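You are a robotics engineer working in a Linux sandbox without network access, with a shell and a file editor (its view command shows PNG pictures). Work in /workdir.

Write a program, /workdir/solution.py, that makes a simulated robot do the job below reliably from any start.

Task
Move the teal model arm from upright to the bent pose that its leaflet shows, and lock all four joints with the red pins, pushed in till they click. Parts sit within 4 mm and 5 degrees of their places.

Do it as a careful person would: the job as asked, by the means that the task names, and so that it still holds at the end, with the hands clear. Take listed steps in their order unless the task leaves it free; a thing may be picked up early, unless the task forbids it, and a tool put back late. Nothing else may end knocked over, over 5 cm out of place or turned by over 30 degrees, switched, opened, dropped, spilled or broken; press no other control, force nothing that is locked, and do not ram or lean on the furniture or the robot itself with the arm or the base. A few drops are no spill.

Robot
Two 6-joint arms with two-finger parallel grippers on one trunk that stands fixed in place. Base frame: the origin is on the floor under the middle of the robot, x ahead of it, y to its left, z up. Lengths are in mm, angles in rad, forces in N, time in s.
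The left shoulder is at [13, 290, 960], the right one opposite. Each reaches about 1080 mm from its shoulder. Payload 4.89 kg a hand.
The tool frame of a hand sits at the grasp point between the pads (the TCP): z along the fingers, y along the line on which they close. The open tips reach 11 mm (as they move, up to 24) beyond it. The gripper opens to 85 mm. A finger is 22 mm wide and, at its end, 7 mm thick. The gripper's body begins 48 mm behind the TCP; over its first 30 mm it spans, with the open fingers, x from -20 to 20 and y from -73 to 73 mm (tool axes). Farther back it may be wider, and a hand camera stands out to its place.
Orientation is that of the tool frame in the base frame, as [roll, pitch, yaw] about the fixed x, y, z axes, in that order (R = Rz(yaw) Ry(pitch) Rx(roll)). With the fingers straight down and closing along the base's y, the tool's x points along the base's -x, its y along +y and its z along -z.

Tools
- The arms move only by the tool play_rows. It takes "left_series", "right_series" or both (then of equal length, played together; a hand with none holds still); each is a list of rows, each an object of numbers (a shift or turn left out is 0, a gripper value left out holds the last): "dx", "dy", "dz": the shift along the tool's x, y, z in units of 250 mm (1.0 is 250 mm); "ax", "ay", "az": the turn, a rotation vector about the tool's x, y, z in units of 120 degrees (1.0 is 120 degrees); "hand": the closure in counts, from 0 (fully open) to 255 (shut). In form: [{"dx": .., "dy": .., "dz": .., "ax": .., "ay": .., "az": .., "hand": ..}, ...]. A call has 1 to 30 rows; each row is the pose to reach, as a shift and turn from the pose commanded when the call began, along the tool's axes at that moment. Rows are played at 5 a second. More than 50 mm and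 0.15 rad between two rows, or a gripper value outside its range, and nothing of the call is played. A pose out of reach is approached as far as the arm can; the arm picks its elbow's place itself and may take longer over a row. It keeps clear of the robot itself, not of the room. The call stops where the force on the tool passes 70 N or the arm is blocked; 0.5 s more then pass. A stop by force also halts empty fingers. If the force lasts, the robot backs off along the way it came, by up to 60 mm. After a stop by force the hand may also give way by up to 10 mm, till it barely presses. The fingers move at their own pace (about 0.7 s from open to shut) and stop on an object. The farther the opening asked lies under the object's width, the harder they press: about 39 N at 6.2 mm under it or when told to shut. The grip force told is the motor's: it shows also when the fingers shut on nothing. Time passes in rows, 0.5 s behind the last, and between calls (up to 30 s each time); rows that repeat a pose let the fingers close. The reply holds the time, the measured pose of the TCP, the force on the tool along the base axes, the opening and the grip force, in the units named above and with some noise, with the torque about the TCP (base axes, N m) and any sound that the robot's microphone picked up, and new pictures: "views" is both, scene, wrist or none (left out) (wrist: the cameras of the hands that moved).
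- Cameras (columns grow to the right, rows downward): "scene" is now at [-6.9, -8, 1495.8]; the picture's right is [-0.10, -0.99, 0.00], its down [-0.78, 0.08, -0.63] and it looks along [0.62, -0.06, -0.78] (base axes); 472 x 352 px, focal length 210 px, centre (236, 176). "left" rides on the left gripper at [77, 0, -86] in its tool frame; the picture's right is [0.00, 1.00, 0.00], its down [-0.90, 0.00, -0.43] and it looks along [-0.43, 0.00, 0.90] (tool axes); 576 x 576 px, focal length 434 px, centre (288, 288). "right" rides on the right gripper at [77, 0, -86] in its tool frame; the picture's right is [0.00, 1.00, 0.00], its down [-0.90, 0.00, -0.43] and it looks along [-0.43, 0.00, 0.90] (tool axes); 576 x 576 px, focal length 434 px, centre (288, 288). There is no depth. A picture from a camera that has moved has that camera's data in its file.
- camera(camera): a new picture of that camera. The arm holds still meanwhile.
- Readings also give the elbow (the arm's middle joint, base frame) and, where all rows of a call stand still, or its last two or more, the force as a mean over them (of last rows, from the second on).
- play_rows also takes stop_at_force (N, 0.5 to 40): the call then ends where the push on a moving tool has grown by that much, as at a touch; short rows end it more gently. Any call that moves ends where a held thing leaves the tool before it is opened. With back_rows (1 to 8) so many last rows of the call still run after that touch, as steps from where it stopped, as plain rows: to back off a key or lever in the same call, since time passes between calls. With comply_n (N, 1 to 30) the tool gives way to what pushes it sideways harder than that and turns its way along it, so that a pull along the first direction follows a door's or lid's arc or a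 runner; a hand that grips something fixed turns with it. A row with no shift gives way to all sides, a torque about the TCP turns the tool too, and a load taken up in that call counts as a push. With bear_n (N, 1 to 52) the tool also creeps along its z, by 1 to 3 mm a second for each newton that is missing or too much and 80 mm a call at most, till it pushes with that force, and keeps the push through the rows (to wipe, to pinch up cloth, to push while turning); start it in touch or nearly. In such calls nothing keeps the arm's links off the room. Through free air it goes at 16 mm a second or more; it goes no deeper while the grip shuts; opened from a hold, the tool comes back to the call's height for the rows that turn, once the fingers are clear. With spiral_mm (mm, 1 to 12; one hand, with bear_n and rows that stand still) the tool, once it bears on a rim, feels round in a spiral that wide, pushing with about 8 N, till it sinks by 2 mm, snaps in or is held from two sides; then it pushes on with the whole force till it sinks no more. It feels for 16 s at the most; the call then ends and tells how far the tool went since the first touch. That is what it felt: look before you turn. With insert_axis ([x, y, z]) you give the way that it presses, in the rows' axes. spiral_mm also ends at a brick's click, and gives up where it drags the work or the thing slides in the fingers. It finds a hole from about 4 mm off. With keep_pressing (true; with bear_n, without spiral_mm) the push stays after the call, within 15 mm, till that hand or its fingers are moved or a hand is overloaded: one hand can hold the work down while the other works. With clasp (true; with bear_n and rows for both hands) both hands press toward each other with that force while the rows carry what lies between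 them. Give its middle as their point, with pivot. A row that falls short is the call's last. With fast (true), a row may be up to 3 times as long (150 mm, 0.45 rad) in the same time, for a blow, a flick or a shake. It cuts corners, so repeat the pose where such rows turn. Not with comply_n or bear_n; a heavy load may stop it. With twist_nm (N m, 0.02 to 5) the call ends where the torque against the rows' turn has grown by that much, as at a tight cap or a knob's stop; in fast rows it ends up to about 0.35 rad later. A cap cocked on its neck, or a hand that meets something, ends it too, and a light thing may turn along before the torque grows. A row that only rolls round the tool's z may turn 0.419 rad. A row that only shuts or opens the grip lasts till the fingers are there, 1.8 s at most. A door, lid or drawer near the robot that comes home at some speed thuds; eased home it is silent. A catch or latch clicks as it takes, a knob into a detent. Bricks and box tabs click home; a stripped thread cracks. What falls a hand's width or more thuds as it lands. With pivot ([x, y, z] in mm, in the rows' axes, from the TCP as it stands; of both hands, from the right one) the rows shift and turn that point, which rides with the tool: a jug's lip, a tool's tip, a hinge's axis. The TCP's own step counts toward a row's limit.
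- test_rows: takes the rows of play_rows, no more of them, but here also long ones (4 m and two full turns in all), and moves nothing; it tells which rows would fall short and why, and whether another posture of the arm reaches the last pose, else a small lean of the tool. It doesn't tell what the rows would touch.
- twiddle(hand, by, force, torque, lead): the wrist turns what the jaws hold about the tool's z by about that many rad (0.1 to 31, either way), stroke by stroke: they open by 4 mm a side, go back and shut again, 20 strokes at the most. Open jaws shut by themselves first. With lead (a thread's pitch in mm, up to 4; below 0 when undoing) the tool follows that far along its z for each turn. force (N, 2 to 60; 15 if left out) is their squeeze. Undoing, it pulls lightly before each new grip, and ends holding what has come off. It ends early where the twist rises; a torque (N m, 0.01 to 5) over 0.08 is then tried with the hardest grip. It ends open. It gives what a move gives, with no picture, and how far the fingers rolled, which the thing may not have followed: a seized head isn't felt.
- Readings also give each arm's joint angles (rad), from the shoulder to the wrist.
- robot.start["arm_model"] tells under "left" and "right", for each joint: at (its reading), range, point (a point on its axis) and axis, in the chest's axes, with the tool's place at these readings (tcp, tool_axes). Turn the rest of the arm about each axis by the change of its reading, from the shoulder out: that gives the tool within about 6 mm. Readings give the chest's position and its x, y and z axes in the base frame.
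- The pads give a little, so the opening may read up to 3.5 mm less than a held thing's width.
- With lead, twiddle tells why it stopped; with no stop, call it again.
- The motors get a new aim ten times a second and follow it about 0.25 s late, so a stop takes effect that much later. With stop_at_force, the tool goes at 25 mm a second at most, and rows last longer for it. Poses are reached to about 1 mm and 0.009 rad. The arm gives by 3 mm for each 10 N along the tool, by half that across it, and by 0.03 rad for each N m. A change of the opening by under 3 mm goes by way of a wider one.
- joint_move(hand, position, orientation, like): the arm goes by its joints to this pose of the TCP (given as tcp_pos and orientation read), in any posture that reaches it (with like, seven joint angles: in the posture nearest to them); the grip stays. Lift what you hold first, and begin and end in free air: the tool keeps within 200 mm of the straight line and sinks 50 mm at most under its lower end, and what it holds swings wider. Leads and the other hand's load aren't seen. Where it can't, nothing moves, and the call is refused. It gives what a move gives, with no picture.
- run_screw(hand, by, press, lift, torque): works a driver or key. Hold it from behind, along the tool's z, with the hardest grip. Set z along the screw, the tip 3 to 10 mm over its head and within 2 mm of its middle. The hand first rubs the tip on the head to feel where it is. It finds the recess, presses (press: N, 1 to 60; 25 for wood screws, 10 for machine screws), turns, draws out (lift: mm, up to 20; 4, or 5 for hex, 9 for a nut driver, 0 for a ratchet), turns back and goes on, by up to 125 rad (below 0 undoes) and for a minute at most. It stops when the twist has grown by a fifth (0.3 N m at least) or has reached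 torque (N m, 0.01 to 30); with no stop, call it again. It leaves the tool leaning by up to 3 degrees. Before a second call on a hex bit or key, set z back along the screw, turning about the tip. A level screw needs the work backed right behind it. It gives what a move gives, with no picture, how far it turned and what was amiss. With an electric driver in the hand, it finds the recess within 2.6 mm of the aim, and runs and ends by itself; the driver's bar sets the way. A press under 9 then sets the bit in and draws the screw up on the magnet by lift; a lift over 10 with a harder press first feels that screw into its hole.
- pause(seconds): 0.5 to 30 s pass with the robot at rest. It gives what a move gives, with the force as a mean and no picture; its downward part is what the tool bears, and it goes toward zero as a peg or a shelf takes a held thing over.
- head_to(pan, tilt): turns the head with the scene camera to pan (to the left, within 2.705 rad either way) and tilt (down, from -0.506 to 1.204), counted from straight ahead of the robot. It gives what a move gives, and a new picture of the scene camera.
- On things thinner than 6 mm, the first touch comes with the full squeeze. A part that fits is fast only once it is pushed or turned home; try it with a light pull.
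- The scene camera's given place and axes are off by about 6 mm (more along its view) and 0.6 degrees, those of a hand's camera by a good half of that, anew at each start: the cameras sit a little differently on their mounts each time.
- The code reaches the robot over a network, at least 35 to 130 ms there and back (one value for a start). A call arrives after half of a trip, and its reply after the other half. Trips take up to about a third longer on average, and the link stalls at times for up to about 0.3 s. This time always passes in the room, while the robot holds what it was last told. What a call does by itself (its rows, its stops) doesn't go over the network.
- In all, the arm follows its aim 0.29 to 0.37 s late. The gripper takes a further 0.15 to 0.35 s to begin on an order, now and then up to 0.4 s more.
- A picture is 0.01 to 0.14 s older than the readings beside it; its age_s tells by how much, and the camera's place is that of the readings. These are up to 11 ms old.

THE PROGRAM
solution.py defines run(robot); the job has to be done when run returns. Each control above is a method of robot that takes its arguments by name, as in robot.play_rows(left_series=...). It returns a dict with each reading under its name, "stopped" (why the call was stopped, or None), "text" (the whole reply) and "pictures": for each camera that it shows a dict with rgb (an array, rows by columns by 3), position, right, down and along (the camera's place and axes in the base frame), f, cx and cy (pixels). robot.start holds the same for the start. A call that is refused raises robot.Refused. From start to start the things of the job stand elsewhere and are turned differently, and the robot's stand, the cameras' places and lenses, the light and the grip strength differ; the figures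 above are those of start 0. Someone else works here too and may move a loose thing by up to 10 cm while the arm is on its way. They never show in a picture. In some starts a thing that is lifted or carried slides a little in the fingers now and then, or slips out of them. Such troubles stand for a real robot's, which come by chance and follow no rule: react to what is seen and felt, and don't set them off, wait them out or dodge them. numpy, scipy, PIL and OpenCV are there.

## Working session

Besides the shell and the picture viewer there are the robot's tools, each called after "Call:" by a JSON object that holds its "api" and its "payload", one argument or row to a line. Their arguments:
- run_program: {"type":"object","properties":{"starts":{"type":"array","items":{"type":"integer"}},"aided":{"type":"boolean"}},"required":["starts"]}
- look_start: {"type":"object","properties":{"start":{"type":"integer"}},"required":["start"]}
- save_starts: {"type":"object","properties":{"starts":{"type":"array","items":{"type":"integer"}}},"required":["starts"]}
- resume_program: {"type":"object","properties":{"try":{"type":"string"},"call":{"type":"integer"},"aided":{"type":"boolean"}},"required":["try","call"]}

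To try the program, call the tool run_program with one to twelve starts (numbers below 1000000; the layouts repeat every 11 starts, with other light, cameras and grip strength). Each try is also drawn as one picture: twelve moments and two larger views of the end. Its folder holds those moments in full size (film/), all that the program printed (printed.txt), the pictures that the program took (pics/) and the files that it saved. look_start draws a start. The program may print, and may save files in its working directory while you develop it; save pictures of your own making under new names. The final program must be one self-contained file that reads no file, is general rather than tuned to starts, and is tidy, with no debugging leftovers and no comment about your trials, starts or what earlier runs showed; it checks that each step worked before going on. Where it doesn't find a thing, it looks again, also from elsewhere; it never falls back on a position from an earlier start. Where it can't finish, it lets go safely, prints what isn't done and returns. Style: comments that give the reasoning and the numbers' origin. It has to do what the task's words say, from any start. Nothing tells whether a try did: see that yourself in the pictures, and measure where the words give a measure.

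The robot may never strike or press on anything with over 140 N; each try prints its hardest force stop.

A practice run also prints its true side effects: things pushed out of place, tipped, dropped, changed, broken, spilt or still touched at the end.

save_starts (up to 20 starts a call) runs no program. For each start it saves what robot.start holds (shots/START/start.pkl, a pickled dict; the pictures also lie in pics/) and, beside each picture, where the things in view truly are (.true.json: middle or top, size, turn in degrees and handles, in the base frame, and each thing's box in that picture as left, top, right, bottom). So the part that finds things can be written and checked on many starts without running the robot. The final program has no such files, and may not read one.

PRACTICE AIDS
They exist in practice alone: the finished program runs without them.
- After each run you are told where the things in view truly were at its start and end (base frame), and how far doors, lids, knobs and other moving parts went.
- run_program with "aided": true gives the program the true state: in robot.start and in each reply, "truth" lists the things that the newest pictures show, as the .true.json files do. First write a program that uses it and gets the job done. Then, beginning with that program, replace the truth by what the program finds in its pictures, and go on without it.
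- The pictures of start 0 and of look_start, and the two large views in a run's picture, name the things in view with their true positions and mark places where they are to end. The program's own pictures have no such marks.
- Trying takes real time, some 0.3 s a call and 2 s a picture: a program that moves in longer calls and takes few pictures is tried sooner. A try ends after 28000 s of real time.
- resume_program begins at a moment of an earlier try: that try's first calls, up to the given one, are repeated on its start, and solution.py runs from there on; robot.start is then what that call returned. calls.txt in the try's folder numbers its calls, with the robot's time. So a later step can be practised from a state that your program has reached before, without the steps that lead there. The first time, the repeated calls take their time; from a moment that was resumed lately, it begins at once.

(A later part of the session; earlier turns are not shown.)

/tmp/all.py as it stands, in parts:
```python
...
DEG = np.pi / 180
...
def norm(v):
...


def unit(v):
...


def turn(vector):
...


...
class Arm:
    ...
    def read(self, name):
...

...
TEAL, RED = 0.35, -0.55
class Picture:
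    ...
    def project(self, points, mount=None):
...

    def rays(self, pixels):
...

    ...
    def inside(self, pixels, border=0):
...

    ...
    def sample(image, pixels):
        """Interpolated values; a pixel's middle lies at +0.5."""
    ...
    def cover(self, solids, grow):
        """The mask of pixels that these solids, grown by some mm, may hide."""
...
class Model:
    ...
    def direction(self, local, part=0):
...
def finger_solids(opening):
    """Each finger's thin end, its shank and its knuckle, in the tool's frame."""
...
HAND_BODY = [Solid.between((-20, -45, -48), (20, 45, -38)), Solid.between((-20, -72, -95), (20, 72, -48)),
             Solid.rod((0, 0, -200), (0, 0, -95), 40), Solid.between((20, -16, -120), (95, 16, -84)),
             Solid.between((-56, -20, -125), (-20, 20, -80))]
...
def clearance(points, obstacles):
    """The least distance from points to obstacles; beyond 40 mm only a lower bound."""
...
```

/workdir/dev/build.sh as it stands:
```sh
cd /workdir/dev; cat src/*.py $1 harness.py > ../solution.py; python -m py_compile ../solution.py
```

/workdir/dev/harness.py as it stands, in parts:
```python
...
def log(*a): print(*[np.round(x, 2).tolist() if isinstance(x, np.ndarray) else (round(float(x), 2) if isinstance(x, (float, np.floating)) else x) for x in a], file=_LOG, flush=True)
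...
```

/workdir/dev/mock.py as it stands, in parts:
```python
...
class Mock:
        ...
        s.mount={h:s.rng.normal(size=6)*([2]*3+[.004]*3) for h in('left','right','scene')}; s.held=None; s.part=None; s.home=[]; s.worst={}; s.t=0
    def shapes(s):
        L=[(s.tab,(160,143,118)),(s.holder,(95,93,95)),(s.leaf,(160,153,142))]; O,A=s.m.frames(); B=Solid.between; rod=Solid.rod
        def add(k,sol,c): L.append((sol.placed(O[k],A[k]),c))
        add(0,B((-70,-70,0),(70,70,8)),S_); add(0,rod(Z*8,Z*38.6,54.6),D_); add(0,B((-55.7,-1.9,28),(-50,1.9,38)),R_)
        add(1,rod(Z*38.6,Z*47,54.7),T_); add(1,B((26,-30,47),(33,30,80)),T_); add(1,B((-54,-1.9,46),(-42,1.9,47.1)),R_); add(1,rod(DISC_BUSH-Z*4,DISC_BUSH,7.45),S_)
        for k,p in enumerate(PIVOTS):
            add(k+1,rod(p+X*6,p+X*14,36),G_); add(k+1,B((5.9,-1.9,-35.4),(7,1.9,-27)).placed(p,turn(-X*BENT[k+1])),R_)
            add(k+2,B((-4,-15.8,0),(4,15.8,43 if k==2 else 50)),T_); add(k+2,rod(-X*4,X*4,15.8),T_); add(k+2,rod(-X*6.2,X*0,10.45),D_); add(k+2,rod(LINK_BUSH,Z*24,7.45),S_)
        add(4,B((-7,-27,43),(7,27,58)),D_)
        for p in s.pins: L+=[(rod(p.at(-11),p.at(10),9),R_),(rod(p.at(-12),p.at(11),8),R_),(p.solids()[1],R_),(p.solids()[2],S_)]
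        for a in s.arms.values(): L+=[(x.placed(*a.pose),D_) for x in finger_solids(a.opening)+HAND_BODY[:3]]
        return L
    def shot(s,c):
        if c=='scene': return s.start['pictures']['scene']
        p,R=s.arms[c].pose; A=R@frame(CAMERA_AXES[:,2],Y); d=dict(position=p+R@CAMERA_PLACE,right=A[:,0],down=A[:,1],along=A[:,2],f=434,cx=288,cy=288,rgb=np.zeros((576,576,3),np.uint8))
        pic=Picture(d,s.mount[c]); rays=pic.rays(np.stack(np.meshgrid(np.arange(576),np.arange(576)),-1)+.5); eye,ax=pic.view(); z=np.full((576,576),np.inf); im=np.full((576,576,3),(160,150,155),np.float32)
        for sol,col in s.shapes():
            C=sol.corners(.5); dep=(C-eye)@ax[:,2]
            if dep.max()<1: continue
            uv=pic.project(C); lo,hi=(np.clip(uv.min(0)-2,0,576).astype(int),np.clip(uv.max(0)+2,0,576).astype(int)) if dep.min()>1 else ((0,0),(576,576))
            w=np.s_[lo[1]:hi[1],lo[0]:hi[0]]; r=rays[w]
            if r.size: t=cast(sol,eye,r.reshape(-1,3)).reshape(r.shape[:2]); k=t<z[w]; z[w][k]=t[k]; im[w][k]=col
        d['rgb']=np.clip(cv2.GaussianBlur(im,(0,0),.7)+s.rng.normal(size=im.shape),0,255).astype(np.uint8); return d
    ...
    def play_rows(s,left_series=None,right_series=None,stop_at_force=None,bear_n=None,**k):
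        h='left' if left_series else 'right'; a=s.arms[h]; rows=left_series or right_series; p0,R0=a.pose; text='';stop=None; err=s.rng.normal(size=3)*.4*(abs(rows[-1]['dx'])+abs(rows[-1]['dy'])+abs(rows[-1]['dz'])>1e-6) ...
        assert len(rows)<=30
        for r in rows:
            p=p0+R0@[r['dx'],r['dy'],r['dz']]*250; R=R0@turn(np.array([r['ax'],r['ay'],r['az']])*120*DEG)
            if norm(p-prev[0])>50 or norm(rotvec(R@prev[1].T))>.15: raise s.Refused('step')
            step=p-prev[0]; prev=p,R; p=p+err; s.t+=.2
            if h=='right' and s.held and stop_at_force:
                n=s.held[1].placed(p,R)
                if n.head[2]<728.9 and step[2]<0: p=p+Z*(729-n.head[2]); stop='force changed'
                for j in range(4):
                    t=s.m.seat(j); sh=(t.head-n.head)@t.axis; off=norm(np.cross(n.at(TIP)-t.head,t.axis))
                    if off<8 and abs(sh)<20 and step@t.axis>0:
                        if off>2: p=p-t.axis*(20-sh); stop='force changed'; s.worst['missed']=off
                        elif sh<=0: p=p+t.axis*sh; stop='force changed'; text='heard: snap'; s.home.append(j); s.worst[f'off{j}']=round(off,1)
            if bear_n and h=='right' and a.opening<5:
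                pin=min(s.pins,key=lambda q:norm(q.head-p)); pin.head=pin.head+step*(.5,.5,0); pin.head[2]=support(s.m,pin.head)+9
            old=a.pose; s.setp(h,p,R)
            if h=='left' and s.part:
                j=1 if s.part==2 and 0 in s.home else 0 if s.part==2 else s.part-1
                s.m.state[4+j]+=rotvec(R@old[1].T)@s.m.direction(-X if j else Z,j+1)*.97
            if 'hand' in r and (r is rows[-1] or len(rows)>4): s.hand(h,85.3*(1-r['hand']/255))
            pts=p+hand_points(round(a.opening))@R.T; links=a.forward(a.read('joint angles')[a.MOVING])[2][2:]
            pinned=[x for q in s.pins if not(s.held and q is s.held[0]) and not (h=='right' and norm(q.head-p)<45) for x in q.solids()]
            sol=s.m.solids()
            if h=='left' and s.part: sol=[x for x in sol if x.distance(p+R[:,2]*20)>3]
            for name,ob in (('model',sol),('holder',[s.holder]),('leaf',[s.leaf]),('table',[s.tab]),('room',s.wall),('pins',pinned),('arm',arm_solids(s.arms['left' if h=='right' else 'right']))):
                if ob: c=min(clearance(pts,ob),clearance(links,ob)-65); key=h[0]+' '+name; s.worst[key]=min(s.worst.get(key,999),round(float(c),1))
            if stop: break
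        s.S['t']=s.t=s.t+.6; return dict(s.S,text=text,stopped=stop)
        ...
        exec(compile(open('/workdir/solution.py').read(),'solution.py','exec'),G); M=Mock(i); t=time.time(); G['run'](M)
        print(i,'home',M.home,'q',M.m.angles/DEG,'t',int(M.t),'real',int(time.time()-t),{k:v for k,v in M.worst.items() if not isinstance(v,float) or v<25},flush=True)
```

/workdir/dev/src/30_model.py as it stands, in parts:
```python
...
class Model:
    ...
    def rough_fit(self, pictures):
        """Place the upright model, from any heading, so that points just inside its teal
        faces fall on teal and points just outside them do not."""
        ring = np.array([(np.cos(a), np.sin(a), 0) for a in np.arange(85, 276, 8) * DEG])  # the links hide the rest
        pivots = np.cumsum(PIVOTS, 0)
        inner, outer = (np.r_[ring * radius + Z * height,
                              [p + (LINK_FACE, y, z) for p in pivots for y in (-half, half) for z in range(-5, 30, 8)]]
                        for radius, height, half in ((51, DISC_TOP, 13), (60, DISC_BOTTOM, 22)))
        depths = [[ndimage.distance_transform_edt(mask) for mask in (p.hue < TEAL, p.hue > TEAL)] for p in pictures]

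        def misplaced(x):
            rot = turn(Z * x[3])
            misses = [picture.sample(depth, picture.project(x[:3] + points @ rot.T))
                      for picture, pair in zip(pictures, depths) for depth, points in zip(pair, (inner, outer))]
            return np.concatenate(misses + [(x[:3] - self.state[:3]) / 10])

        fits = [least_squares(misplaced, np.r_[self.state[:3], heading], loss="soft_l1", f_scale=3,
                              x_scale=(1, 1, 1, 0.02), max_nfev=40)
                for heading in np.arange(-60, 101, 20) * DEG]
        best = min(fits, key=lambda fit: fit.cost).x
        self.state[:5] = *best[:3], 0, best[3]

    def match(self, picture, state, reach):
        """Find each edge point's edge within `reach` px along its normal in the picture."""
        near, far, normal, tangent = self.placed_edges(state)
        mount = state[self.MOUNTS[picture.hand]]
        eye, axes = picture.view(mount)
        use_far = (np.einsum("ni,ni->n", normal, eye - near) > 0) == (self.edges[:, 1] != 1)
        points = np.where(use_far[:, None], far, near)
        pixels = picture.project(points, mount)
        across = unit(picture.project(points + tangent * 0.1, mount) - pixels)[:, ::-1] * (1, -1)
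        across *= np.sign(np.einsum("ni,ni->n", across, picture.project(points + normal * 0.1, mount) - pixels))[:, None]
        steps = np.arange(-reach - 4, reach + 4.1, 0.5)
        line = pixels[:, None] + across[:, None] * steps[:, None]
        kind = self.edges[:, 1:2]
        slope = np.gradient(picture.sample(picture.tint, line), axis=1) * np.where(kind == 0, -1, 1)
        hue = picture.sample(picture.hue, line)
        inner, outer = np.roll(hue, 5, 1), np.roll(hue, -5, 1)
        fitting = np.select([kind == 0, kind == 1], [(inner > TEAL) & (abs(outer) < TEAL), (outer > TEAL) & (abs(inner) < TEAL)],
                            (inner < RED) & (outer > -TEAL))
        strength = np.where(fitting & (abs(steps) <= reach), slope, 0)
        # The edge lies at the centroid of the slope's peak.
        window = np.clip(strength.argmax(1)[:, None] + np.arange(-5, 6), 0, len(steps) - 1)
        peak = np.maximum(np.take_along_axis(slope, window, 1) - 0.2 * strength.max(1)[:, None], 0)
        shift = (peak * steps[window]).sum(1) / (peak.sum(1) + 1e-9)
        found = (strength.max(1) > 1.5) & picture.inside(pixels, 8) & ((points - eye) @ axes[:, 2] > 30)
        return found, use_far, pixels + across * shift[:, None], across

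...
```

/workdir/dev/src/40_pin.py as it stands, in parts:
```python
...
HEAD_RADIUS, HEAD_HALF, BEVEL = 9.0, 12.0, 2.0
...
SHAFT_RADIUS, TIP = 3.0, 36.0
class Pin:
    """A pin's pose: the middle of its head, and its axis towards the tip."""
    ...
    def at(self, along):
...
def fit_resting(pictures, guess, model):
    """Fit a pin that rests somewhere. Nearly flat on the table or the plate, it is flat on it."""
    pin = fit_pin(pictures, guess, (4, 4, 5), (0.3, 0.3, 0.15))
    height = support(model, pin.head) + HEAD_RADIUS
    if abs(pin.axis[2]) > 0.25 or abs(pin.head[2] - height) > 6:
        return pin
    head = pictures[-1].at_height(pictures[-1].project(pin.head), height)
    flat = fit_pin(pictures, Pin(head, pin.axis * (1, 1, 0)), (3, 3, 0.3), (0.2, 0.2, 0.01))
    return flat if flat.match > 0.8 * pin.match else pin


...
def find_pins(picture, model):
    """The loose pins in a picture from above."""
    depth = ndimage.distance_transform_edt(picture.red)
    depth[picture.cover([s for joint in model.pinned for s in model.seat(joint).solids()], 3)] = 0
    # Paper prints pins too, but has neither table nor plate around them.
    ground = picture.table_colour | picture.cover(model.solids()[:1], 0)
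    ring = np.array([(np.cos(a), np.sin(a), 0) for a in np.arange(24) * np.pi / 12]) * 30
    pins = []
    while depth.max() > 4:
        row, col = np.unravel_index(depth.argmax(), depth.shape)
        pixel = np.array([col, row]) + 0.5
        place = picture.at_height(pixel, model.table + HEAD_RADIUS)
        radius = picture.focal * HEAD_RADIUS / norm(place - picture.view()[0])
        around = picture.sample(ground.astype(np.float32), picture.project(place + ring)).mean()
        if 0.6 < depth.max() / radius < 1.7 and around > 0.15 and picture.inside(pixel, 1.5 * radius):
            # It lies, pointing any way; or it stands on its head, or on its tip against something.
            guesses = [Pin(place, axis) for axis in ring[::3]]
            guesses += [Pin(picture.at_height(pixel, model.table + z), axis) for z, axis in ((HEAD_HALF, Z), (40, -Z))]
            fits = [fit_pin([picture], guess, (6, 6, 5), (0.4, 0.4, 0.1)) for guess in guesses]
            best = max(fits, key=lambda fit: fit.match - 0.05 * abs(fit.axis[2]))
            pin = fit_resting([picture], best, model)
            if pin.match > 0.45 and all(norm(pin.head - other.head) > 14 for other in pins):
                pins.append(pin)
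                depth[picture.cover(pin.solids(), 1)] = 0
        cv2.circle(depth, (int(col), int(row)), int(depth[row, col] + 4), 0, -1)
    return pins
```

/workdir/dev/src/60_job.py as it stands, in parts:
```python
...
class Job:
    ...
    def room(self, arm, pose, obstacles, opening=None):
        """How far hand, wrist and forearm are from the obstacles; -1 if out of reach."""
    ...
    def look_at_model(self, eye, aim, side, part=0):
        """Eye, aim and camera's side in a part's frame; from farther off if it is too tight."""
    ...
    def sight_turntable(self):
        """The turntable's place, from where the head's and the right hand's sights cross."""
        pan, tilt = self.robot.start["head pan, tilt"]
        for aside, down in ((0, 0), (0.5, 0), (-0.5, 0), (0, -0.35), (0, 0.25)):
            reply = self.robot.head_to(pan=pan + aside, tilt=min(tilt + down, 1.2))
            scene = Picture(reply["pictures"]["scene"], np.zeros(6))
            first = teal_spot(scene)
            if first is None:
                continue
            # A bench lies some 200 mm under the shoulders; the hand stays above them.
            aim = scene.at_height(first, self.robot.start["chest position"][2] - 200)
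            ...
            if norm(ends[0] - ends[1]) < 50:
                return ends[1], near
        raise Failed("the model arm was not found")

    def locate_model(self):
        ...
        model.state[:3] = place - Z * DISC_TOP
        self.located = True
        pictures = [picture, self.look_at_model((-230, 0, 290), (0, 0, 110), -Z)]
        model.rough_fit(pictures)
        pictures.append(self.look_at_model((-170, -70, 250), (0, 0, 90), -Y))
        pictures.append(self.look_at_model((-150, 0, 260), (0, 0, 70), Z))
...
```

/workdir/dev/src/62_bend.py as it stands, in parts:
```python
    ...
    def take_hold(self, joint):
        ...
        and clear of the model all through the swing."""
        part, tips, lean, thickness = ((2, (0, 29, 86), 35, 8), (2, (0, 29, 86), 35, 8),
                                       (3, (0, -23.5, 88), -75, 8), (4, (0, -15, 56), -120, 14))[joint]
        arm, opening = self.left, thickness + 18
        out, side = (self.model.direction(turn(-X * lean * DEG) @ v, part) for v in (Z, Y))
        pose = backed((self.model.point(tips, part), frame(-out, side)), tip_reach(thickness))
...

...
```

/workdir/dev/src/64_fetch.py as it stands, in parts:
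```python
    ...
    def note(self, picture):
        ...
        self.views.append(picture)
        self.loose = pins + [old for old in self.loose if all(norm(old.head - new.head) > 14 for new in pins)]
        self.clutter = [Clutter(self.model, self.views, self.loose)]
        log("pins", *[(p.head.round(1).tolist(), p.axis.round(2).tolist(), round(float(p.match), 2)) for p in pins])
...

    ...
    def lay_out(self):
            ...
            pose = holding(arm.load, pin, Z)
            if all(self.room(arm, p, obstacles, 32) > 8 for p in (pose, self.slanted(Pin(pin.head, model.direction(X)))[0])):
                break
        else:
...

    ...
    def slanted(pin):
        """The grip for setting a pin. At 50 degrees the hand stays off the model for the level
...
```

View /workdir/pics/a.png

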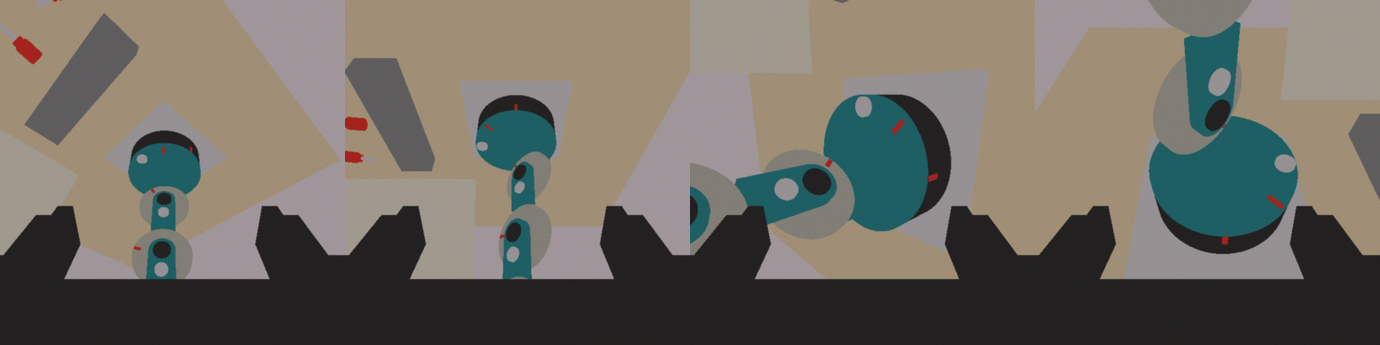

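```bash
cd /workdir/dev; cat > ed.py <<'E'
def sub(f,*pairs):
    f='/workdir/dev/'+f; s=open(f).read()
    for a,b in pairs:
        assert s.count(a)>=1,(f,a); s=s.replace(a,b)
    open(f,'w').write(s)
def cut(f,a,b,new):
    f='/workdir/dev/'+f; s=open(f).read(); i=s.index(a); j=s.index(b,i) if b else len(s); open(f,'w').write(s[:i]+new+s[j:])
E
python - <<'E'
from ed import *
sub('mock.py',("finger_solids(a.opening)+HAND_BODY[:3]]","finger_solids(a.opening)+(HAND_BODY[:3] if a.side!=c else [])]"),("def shapes(s):","def shapes(s,c):"),("s.shapes()","s.shapes(c)"))
cut('src/30_model.py',"        depths = [[ndimage","    def match(",'''        # How far each pixel is from teal and from not teal; a finger may hide either.
        depths = [[ndimage.distance_transform_edt(mask & ~p.cover(p.fingers, 3)) for mask in (p.hue < TEAL, p.hue > TEAL)]
                  for p in pictures]
        start = self.state[:3].copy()

        def misplaced(x):
            rot = turn(Z * x[3])
            return np.concatenate([picture.sample(depth, picture.project(start + x[:3] + points @ rot.T))
                                   for picture, pair in zip(pictures, depths)
                                   for depth, points in zip(pair, (inner, outer))] + [x[:3] / 5])

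        limits = np.array([35, 35, 35, 4])  # the first sighting is good to about 15 mm
        fits = [least_squares(misplaced, (0, 0, 0, heading), bounds=(-limits, limits), loss="cauchy", f_scale=6,
                              x_scale=(1, 1, 1, 0.02), max_nfev=40)
                for heading in np.arange(-60, 101, 20) * DEG]
        best = min(fits, key=lambda fit: fit.cost).x
        self.state[:5] = *(start + best[:3]), 0, best[3]

''')
sub('src/60_job.py',("        self.located = True\n","        self.located = True\n        log('sighted', model.state[:3])\n"),("        pictures.append(self.look_at_model((-170, -70","        log('rough', model.state[:5])\n        pictures.append(self.look_at_model((-170, -70"))
E
python t5.py | grep -v '^ '; sh build.sh; timeout 550 python mock.py 0; grep -v '^#' ../runs/mock0_/log.txt | cut -c1-250 | head -50
```

```text
[652.1   -1.77 730.08   0.     0.62] [652.49  -2.04 729.08   0.     0.7 ] 
[656.69  -5.89 723.57   0.     0.56] [656.61  -6.7  724.04   0.     0.68] 
[652.79  -4.67 726.33   0.     0.77] [655.75  -4.47 725.6    0.     0.79] 
[654.67 -10.3  725.96   0.     0.74] [655.91  -7.81 725.44   0.     0.88] 
0 home [0, 1, 2, 3] q [ 0.15 34.88 74.87 69.95] t 355 real 107 {'l model': 0.6, 'l room': 0.1, 'r model': 0.6, 'r holder': 12.3, 'r table': 0.8, 'r pins': 8.8, 'off0': np.float64(0.4), 'off1': np.float64(0.7), 'off2': np.float64(0.5), 'off3': np.float64(0.1)}
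sighted [626.21, -3.76, 720.48]
rough [654.37, -7.27, 716.68, 0.0, 0.69]
located [655.03, -5.01, 719.99] [-0.09, 45.11, -0.01, 0.01, 0.49] [2.64, 1.95, -1.42] [-0.28, -0.15, 0.02] [33, 314, 289, 269, 72] [0.47, 0.18, 0.49, 0.21, 0.28, 0.66]
measure 0 [45.03, 0.03, -0.13, 0.5] [10, 84, 74, 69, 0] [655.04, -5.01, 719.98]
measure 0 [4.2, -0.01, 0.15, 0.5] [10, 84, 74, 68, 0] [655.05, -5.01, 719.97]
measure 0 [0.09, 0.01, 0.01, 0.5] [10, 85, 74, 68, 0] [655.05, -5.01, 719.97]
measure 0 [0.07, 0.0, 0.12, 0.49] [10, 84, 74, 68, 0] [655.05, -5.01, 719.97]
pins ([562.3, -239.1, 729.0], [0.97, -0.26, 0.0], 0.85) ([647.0, -233.7, 735.0], [-0.12, -0.99, -0.0], 1.01) ([492.2, -206.4, 729.0], [1.0, -0.02, 0.0], 0.62)
pins ([720.5, -277.0, 735.6], [0.2, 0.98, -0.06], 0.94) ([649.9, -234.2, 735.1], [-0.12, -0.99, 0.02], 0.96)
pins ([648.6, -235.0, 729.0], [-0.12, -0.99, 0.0], 0.7) ([720.7, -278.8, 729.1], [0.2, 0.98, 0.0], 0.84)
pick [720.66, -278.78, 729.11] [720.77, -278.84, 729.12] [0.19, 0.98, -0.0] 0.84 open 30 tool z [0.0, 0.0, -1.0]
pick [510.0, 64.9, 728.97] [510.01, 64.98, 729.13] [1.0, -0.0, 0.0] 0.9 open 32 tool z [0.77, 0.0, -0.64]
load [-5.32, -0.0, 20.32] [0.64, -0.0, 0.77] seen [-4.77, 0.01, 19.72] [0.64, 0.0, 0.77] 1.07 tip [0.55, 0.04, -0.6] [10, 78, 9, 0, 0] [0.05, -0.0, 0.12, 0.5]
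pushed 0.12 True
bush 0 [0.74, 0.3, -0.25] 0.94
measure 1 [0.06, 0.05, -0.08, -0.43] [10, 76, 74, 74, 23] [655.05, -5.01, 719.97]
measure 1 [0.1, 30.99, -0.03, 0.01] [10, 76, 74, 74, 56] [655.05, -5.01, 719.97]
measure 1 [0.09, 34.91, -0.06, -0.03] [10, 76, 74, 74, 33] [655.05, -5.01, 719.97]
measure 1 [0.04, 34.9, -0.02, -0.05] [10, 77, 74, 74, 33] [655.05, -5.01, 719.97]
pins ([648.6, -235.0, 729.0], [-0.11, -0.99, -0.0], 0.9) ([562.4, -239.1, 729.0], [0.96, -0.26, 0.0], 0.83) ([492.3, -206.5, 729.0], [1.0, -0.03, 0.0], 0.64)
pins ([649.9, -234.2, 735.1], [-0.12, -0.99, 0.02], 0.96)
pins ([648.5, -235.1, 729.1], [-0.12, -0.99, 0.0], 0.95)
pick [648.48, -235.06, 729.09] [648.44, -235.04, 729.11] [-0.12, -0.99, -0.0] 0.86 open 30 tool z [-0.0, -0.0, -1.0]
pick [509.96, 64.81, 728.97] [509.67, 64.91, 729.13] [1.0, -0.01, 0.0] 0.91 open 32 tool z [0.77, 0.0, -0.64]
load [-4.64, 0.0, 20.08] [0.64, -0.0, 0.77] seen [-4.12, 0.02, 19.54] [0.64, 0.0, 0.77] 1.08 tip [0.31, 0.03, -0.35] [5, 32, 66, 54, 0] [0.13, 34.85, 0.02, -0.07]
pushed 0.12 True
bush 1 [0.77, 0.74, -0.32] 0.94
measure 2 [0.06, 34.88, -0.01, 0.03] [0, 68, 49, 74, 68] [655.04, -5.01, 719.97]
measure 2 [0.08, 34.89, 69.82, 0.03] [0, 68, 49, 74, 68] [655.04, -5.01, 719.97]
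measure 2 [0.1, 34.88, 74.84, 0.03] [0, 68, 49, 74, 68] [655.04, -5.01, 719.97]
measure 2 [0.06, 34.91, 74.84, -0.12] [0, 69, 49, 74, 68] [655.04, -5.01, 719.97]
pins ([562.3, -239.1, 729.0], [0.96, -0.26, 0.0], 0.84) ([492.2, -206.5, 729.0], [1.0, -0.02, 0.0], 0.64)
pins
pins ([562.4, -238.9, 729.1], [0.97, -0.26, 0.0], 0.79)
pick [562.44, -238.89, 729.13] [562.39, -238.9, 729.11] [0.97, -0.25, -0.0] 0.84 open 30 tool z [0.0, -0.0, -1.0]
pick [509.98, 64.85, 728.97] [510.3, 65.11, 729.12] [1.0, -0.01, 0.0] 0.86 open 32 tool z [0.77, 0.0, -0.64]
load [-4.29, -0.0, 19.41] [0.64, -0.0, 0.77] seen [-3.8, 0.01, 18.8] [0.64, -0.0, 0.77] 1.07 tip [0.39, -0.03, -0.53] [0, 19, 47, 74, 66] [0.1, 34.87, 74.87, -0.07]
pushed 0.05 True
bush 2 [0.85, 0.33, -0.19] 0.95
measure 3 [0.15, 34.83, 74.89, -0.04] [7, 44, 51, 43, 68] [655.03, -5.01, 719.97]
measure 3 [0.17, 34.84, 74.9, 64.93] [7, 44, 50, 43, 68] [655.03, -5.01, 719.97]
measure 3 [0.16, 34.83, 74.9, 69.85] [7, 44, 50, 43, 68] [655.03, -5.01, 719.97]
measure 3 [0.17, 34.85, 74.86, 69.96] [7, 44, 50, 43, 68] [655.03, -5.01, 719.97]
pins ([496.1, -205.9, 732.8], [-0.18, 0.24, 0.95], 0.47)
pins
pins ([492.0, -206.8, 729.1], [1.0, -0.02, 0.0], 0.84)
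pick [491.97, -206.8, 729.1] [492.0, -206.8, 729.11] [1.0, -0.02, -0.0] 0.86 open 30 tool z [0.0, -0.0, -1.0]
pick [510.01, 64.96, 728.97] [509.66, 65.83, 729.08] [1.0, -0.0, -0.0] 0.83 open 32 tool z [0.77, 0.0, -0.64]
load [-5.46, -0.0, 19.27] [0.64, 0.0, 0.77] seen [-4.88, 0.01, 18.59] [0.64, -0.0, 0.77] 1.07 tip [0.52, -0.02, -0.63] [5, 25, 6, 34, 68] [0.13, 34.87, 74.89, 69.93]
pushed 0.1 True
```

```bash
cd /workdir/dev; python - <<'E'
from ed import *
sub('mock.py',("s.worst[key]=min(s.worst.get(key,999),round(float(c),1))","s.worst[key]=min(s.worst.get(key,(999,)),(round(float(c),1),who))"),("        assert len(rows)<=30\n","        assert len(rows)<=30\n        import traceback; who='<'.join([f.name for f in traceback.extract_stack()[::-1] if f.name not in('play_rows','call','play','move','settle','travel','look')][:2])+str(len(s.home))\n"),
 ("if not isinstance(v,float) or v<25}","if not isinstance(v,tuple) or len(v)>2 or v[0]<25}"),("round(off,1)","round(float(off),1)"))
sub('src/60_job.py',("                return ends[1], near","                # The links hide the disc's back, so the patch lies 20 mm short of its axis.\n                return ends[1] + unit(rays[1] * (1, 1, 0)) * 20, near"))
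sub('src/62_bend.py',('''        part, tips, lean, thickness = ((2, (0, 29, 86), 35, 8), (2, (0, 29, 86), 35, 8),
                                       (3, (0, -23.5, 88), -75, 8), (4, (0, -15, 56), -120, 14))[joint]
''','''        part, tips, lean, camera, thickness = ((2, (0, 30, 86), 35, Y, 8), (2, (0, -30, 86), -35, -Y, 8),
                                               (3, (0, -24, 88), -75, Y, 8), (4, (0, -16, 57), -118, Y, 14))[joint]
'''),("for v in (Z, Y))","for v in (Z, camera))"))
sub('src/64_fetch.py',('''            if all(self.room(arm, p, obstacles, 32) > 8 for p in (pose, self.slanted(Pin(pin.head, model.direction(X)))[0])):
''','''            slanted = self.slanted(Pin(pin.head, model.direction(X)))[0]
            if (clearance(np.array([pin.at(-HEAD_HALF), pin.at(TIP)]) + Z * 5, obstacles) > 28
                    and all(self.room(arm, p, obstacles, 34) > 2.5 for p in (pose, slanted))):
'''),('''        self.loose = pins + [old for old in self.loose if all(norm(old.head - new.head) > 14 for new in pins)]
''','''        # An earlier pin stays on the list unless it was seen anew, or bare table in its place.
        self.loose = pins + [old for old in self.loose if all(norm((old.head - new.head)[:2]) > 14 for new in pins)
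                             and picture.sample(picture.table_colour * 1.0, picture.project(old.head[None]))[0] < 0.5]
'''))
sub('src/40_pin.py',("    if abs(pin.axis[2]) > 0.25 or abs(pin.head[2] - height) > 6:","    # One picture tells the distance only by the pin's size, to about 3 per cent.\n    if abs(pin.axis[2]) > 0.25 or abs(pin.head[2] - height) > 0.03 * norm(pin.head - pictures[-1].position):"),("picture.inside(pixel, 1.5 * radius)","picture.inside(pixel, 2 * radius)"))
E
sh build.sh; (timeout 570 python mock.py 6 7 9 > /tmp/m1.txt 2>&1 &  timeout 570 python mock.py 8 1 5 > /tmp/m2.txt 2>&1; wait); cat /tmp/m1.txt /tmp/m2.txt; grep -h cpu ../runs/mock?_/log.txt
```

```text
6 home [0, 1, 2, 3] q [ 0.13 34.87 74.88 69.9 ] t 417 real 219 {'l model': (0.5, 'grip<let_go2'), 'l room': (-4.8, 'grip<let_go3'), 'l arm': (7.9, 'take_hold<bend1'), 'r model': (-0.3, 'grip<lock3'), 'r holder': (2.8, 'roll_clear<fetch_pin3'), 'r table': (1.1, 'grip<pick2'), 'r pins': (5.3, 'grip<pick2'), 'off0': 0.3, 'unreachable left': (array([667., -89., 971.]), array([-0.  ,  0.57, -0.82]), array([ 0.  , -0.82, -0.57])), 'off1': 0.8, 'off2': 0.6, 'off3': 0.2}
8 home [0, 1, 2, 3] q [ 0.22 34.91 74.85 69.93] t 364 real 177 {'l model': (1.4, 'swing<bend2'), 'l room': (-5.9, 'grip<let_go3'), 'l arm': (8.4, 'take_hold<bend1'), 'r model': (0.2, 'grip<lock3'), 'r holder': (2.0, 'pick<fetch_pin3'), 'r table': (1.2, 'pick<fetch_pin3'), 'r pins': (3.3, 'grip<pick2'), 'off0': 0.5, 'unreachable left': (array([667., -89., 971.]), array([-0.  ,  0.57, -0.82]), array([ 0.  , -0.82, -0.57])), 'off1': 0.6, 'off2': 0.5, 'off3': 0.9}
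1 home [0, 1, 2, 3] q [ 0.18 34.88 74.84 69.93] t 374 real 154 {'l model': (0.9, 'grip<let_go2'), 'l room': (-4.8, 'grip<let_go3'), 'l arm': (9.4, 'take_hold<bend1'), 'r model': (0.9, 'grip<lock3'), 'r holder': (4.1, 'grip<pick3'), 'r table': (1.3, 'pick<fetch_pin1'), 'r pins': (8.8, 'grip<lock4'), 'off0': 0.5, 'unreachable left': (array([667., -89., 972.]), array([-0.  ,  0.57, -0.82]), array([ 0.  , -0.82, -0.57])), 'off1': 0.8, 'off2': 0.5, 'off3': 0.7}
5 home [0, 1, 2, 3] q [ 0.13 34.88 74.88 69.85] t 343 real 160 {'l model': (1.5, 'swing<bend2'), 'l room': (-6.2, 'grip<let_go3'), 'l arm': (8.7, 'take_hold<bend1'), 'r model': (1.0, 'grip<lock3'), 'r holder': (3.3, 'grip<pick3'), 'r leaf': (5.1, 'roll_clear<fetch_pin3'), 'r table': (1.4, 'grip<lay_out1'), 'r pins': (9.9, 'grip<lock4'), 'off0': 0.4, 'unreachable left': (array([668., -88., 971.]), array([-0.  ,  0.57, -0.82]), array([ 0.  , -0.82, -0.57])), 'off1': 0.4, 'off2': 0.6, 'off3': 0.4}
cpu 121.15
cpu 152.85
cpu 161.68
cpu 213.21
cpu 175.7
```

```bash
cd /workdir/dev; ls -la . src; wc -l src/*.py; cat src/00_head.py src/10_arm.py
```

```text
.:
total 116
drwxr-xr-x 3 agent agent 4096 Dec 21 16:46 .
drwxr-xr-x 8 agent agent 4096 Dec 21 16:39 ..
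-rw-r--r-- 1 agent agent   98 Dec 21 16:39 build.sh
-rw-r--r-- 1 agent agent  306 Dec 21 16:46 ed.py
-rw-r--r-- 1 agent agent  840 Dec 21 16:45 env.py
-rw-r--r-- 1 agent agent 2471 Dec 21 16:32 exp1.py
-rw-r--r-- 1 agent agent  591 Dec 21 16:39 exp2.py
-rw-r--r-- 1 agent agent 1673 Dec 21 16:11 fitdims.py
-rw-r--r-- 1 agent agent 2885 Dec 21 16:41 fitdims2.py
-rw-r--r-- 1 agent agent 4707 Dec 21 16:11 geo.py
-rw-r--r-- 1 agent agent 2583 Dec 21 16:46 harness.py
-rw-r--r-- 1 agent agent 1241 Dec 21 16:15 kin.py
-rw-r--r-- 1 agent agent 2185 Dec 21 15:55 lib0.py
-rw-r--r-- 1 agent agent 3219 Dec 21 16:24 lib1.py
-rw-r--r-- 1 agent agent 8823 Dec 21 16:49 mock.py
-rw-r--r-- 1 agent agent  759 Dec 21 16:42 mounts.pkl
-rw-r--r-- 1 agent agent  831 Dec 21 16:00 rect.py
-rw-r--r-- 1 agent agent  160 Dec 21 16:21 sl.sh
drwxr-xr-x 2 agent agent 4096 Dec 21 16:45 src
-rw-r--r-- 1 agent agent  423 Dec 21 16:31 t1.py
-rw-r--r-- 1 agent agent 1175 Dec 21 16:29 t2.py
-rw-r--r-- 1 agent agent 1259 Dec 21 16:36 t3.py
-rw-r--r-- 1 agent agent  730 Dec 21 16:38 t4.py
-rw-r--r-- 1 agent agent  750 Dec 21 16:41 t5.py
-rw-r--r-- 1 agent agent 1335 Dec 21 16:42 t6.py
-rw-r--r-- 1 agent agent 1571 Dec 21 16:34 u.py

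src:
total 92
drwxr-xr-x 2 agent agent  4096 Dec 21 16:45 .
drwxr-xr-x 3 agent agent  4096 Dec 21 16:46 ..
-rw-r--r-- 1 agent agent  1189 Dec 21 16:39 00_head.py
-rw-r--r-- 1 agent agent  6348 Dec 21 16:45 10_arm.py
-rw-r--r-- 1 agent agent  6175 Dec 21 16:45 20_picture.py
-rw-r--r-- 1 agent agent 13632 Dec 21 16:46 30_model.py
-rw-r--r-- 1 agent agent  6676 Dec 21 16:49 40_pin.py
-rw-r--r-- 1 agent agent  5587 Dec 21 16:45 50_room.py
-rw-r--r-- 1 agent agent  7125 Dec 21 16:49 60_job.py
-rw-r--r-- 1 agent agent  4093 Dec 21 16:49 62_bend.py
-rw-r--r-- 1 agent agent 11188 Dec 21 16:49 64_fetch.py
-rw-r--r-- 1 agent agent  5802 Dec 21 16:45 66_set.py
   47 src/00_head.py
  127 src/10_arm.py
  131 src/20_picture.py
  246 src/30_model.py
  130 src/40_pin.py
  115 src/50_room.py
  133 src/60_job.py
   75 src/62_bend.py
  212 src/64_fetch.py
  131 src/66_set.py
 1347 total
"""Bend the teal model arm to its red marks and lock each joint with a red pin.

The leaflet's order is: turntable, pin, shoulder, pin, elbow, pin, wrist, pin.
The left hand turns the joints; the right hand watches, fetches and sets the pins.
Lengths are in mm, forces in N, angles in rad; vectors are in the base frame
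unless a comment names another frame.
"""
import itertools
from functools import cached_property, lru_cache

import cv2
import numpy as np
from scipy import ndimage
from scipy.optimize import least_squares
from scipy.spatial.transform import Rotation

X, Y, Z = np.eye(3)
DEG = np.pi / 180


class Failed(Exception):
    """A step could not be done; the text says which."""


def norm(v):
    return np.linalg.norm(v, axis=-1)


def unit(v):
    v = np.asarray(v, float)
    return v / (norm(v)[..., None] + 1e-12)


def turn(vector):
    return Rotation.from_rotvec(vector).as_matrix()


def rotvec(matrix):
    return Rotation.from_matrix(matrix).as_rotvec()


def frame(z, x):
    """Axes (as columns) with this z, and with x as near to the given one as it can be."""
    z = unit(z)
    x = unit(x - z * (x @ z))
    return np.column_stack([x, np.cross(z, x), z])


# ---------------------------------------------------------------- the robot's arms

def tip_reach(opening):
    """How far the fingertips reach beyond the TCP; they swing forward as they close."""
    return float(np.interp(opening, [18, 28, 40, 60, 85], [24.3, 23.8, 22.6, 19, 11]))


class Arm:
    """One arm: its readings, its kinematics and moves given as poses in the base frame."""

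    MOVING = [0, 1, 3, 4, 5, 6]  # the third of the seven readings is no joint

    def __init__(self, robot, side, readings):
        self.robot, self.side, self.readings = robot, side, readings
        model = readings["arm_model"][side]
        origin = np.array(readings["chest position"])
        axes = np.array(readings["chest axes"])
        self.rest = np.array(model["at"])[self.MOVING]
        self.points = origin + np.array(model["point"])[self.MOVING] @ axes
        self.axes = np.array(model["axis"])[self.MOVING] @ axes
        self.rest_tcp = origin + np.array(model["tcp"]) @ axes
        self.rest_axes = (np.array(model["tool_axes"]) @ axes).T
        self.stopped = None
        self.snapped = False  # the microphone's word for a pin's click
        self.load = None  # the pin in the fingers, in the tool's frame

    def read(self, name):
        return np.array(self.readings[f"{self.side}_{name}"], float)

    @property
    def pose(self):
        return self.read("tcp_pos"), Rotation.from_euler("xyz", self.read("orientation")).as_matrix()

    @property
    def opening(self):
        return float(self.read("grip_width"))

    def forward(self, joints):
        """TCP, tool axes, and each joint's point and axis at these joint angles."""
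        rot, shift, points, axes = np.eye(3), np.zeros(3), [], []
        for point, axis, step in zip(self.points, self.axes, turn(self.axes * (joints - self.rest)[:, None])):
            points.append(rot @ point + shift)
            axes.append(rot @ axis)
            shift = shift + rot @ (point - step @ point)
            rot = rot @ step
        return rot @ self.rest_tcp + shift, rot @ self.rest_axes, np.array(points), np.array(axes)

    def inverse(self, p, rot):
        """Joint angles for a pose in the posture the arm started in, or None."""
        joints = self.rest.copy()
        for _ in range(40):
            tcp, now, points, axes = self.forward(joints)
            # Position and pointing only (300 mm weigh as 1 rad); the last joint is the roll.
            error = np.r_[(p - tcp) / 300, rot[:, 2] - now[:, 2]]
            if norm(error) < 1e-3:
                joints[5] += rotvec(rot @ now.T) @ axes[5]
                joints[5] = (joints[5] + np.pi) % (2 * np.pi) - np.pi
                # The roll ends at 3.05; the wrist is singular at 0 and meets the forearm past 2.6.
                return joints if abs(joints[5]) < 2.95 and 0.25 < joints[4] < 2.5 else None
            jac = np.r_[np.cross(axes, tcp - points).T / 300, np.cross(axes, now[:, 2]).T][:, :5]
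            step = np.linalg.solve(jac.T @ jac + 1e-4 * np.eye(5), jac.T @ error)
            joints[:5] += step * min(1, 0.4 / abs(step).max())
        return None

    def line(self, start, goal, step):
        """Rows along a straight line, or None if out of reach. The tool turns as it would if
        the joints moved evenly, which takes the roll round the way that its range allows."""
        (p0, r0), (p1, r1) = start, goal
        angle = norm(rotvec(r1 @ r0.T))
        if angle < 0.1:
            count = int(norm(p1 - p0) / step) + 1
            return [(p0 + (p1 - p0) * s, turn(rotvec(r1 @ r0.T) * s) @ r0) for s in np.arange(1, count + 1) / count]
        here = norm(p0 - self.pose[0]) < 1e-6 and np.allclose(r0, self.pose[1])
        q0 = self.read("joint angles")[self.MOVING] if here else self.inverse(p0, r0)
        q1 = self.inverse(p1, r1)
        if q0 is None or q1 is None:
            return None
        off0, off1 = (rotvec(r @ self.forward(q)[1].T) for r, q in ((r0, q0), (r1, q1)))
        count = int(max(norm(p1 - p0) / step, angle / 0.13)) + 1
        while True:
            rows = [(p0 + (p1 - p0) * s, turn(off0 + (off1 - off0) * s) @ self.forward(q0 + (q1 - q0) * s)[1])
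                    for s in np.arange(count + 1) / count]
            largest = max(norm(rotvec(b[1] @ a[1].T)) for a, b in zip(rows, rows[1:]))
            if largest < 0.14:  # a row may turn 0.15 rad
                return rows[1:]
            count = int(count * largest / 0.135) + 1

    def play(self, poses, opening=None, **options):
        """Play the poses as rows, 30 to a call; True unless a call was stopped."""
        base = self.pose
        for first in range(0, len(poses), 30):
            rows = []
            for p, rot in poses[first:first + 30]:
                values = np.r_[base[1].T @ (p - base[0]) / 250, rotvec(base[1].T @ rot) / (120 * DEG)]
                rows.append(dict(zip(("dx", "dy", "dz", "ax", "ay", "az"), values.tolist())))
                if opening is not None:  # 255 counts close 85.3 mm
                    rows[-1]["hand"] = int(np.clip(round(255 * (1 - opening / 85.3)), 0, 255))
            reply = self.robot.play_rows(**{self.side + "_series": rows}, **options)
            self.readings.update(reply)
            self.stopped = reply["stopped"]
            self.snapped |= "snap" in reply["text"]
            if self.stopped:
                return False
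            base = p, rot
        return True

    def move(self, p, rot=None, step=40, **options):
        """A straight move; the last pose is repeated because the arm follows 0.3 s late."""
        rows = self.line(self.pose, (p, self.pose[1] if rot is None else rot), step)
        if rows is None:
            raise Failed(f"a pose is out of the {self.side} arm's reach")
        return self.play(rows + rows[-1:], **options)

    def settle(self, p, rot, within=0.7, **options):
        """The joints stick and slip by about 1 mm, so aim again until the reading is near."""
        for _ in range(5):
            if norm(p - self.pose[0]) < within and norm(rotvec(rot @ self.pose[1].T)) < 0.015:
                break
            if not self.move(p, rot, **options):
                return False
        return True

    def grip(self, opening):
        """The fingers need up to 0.75 s to begin and 0.7 s to travel."""
        self.play([self.pose] * 4, opening)
```

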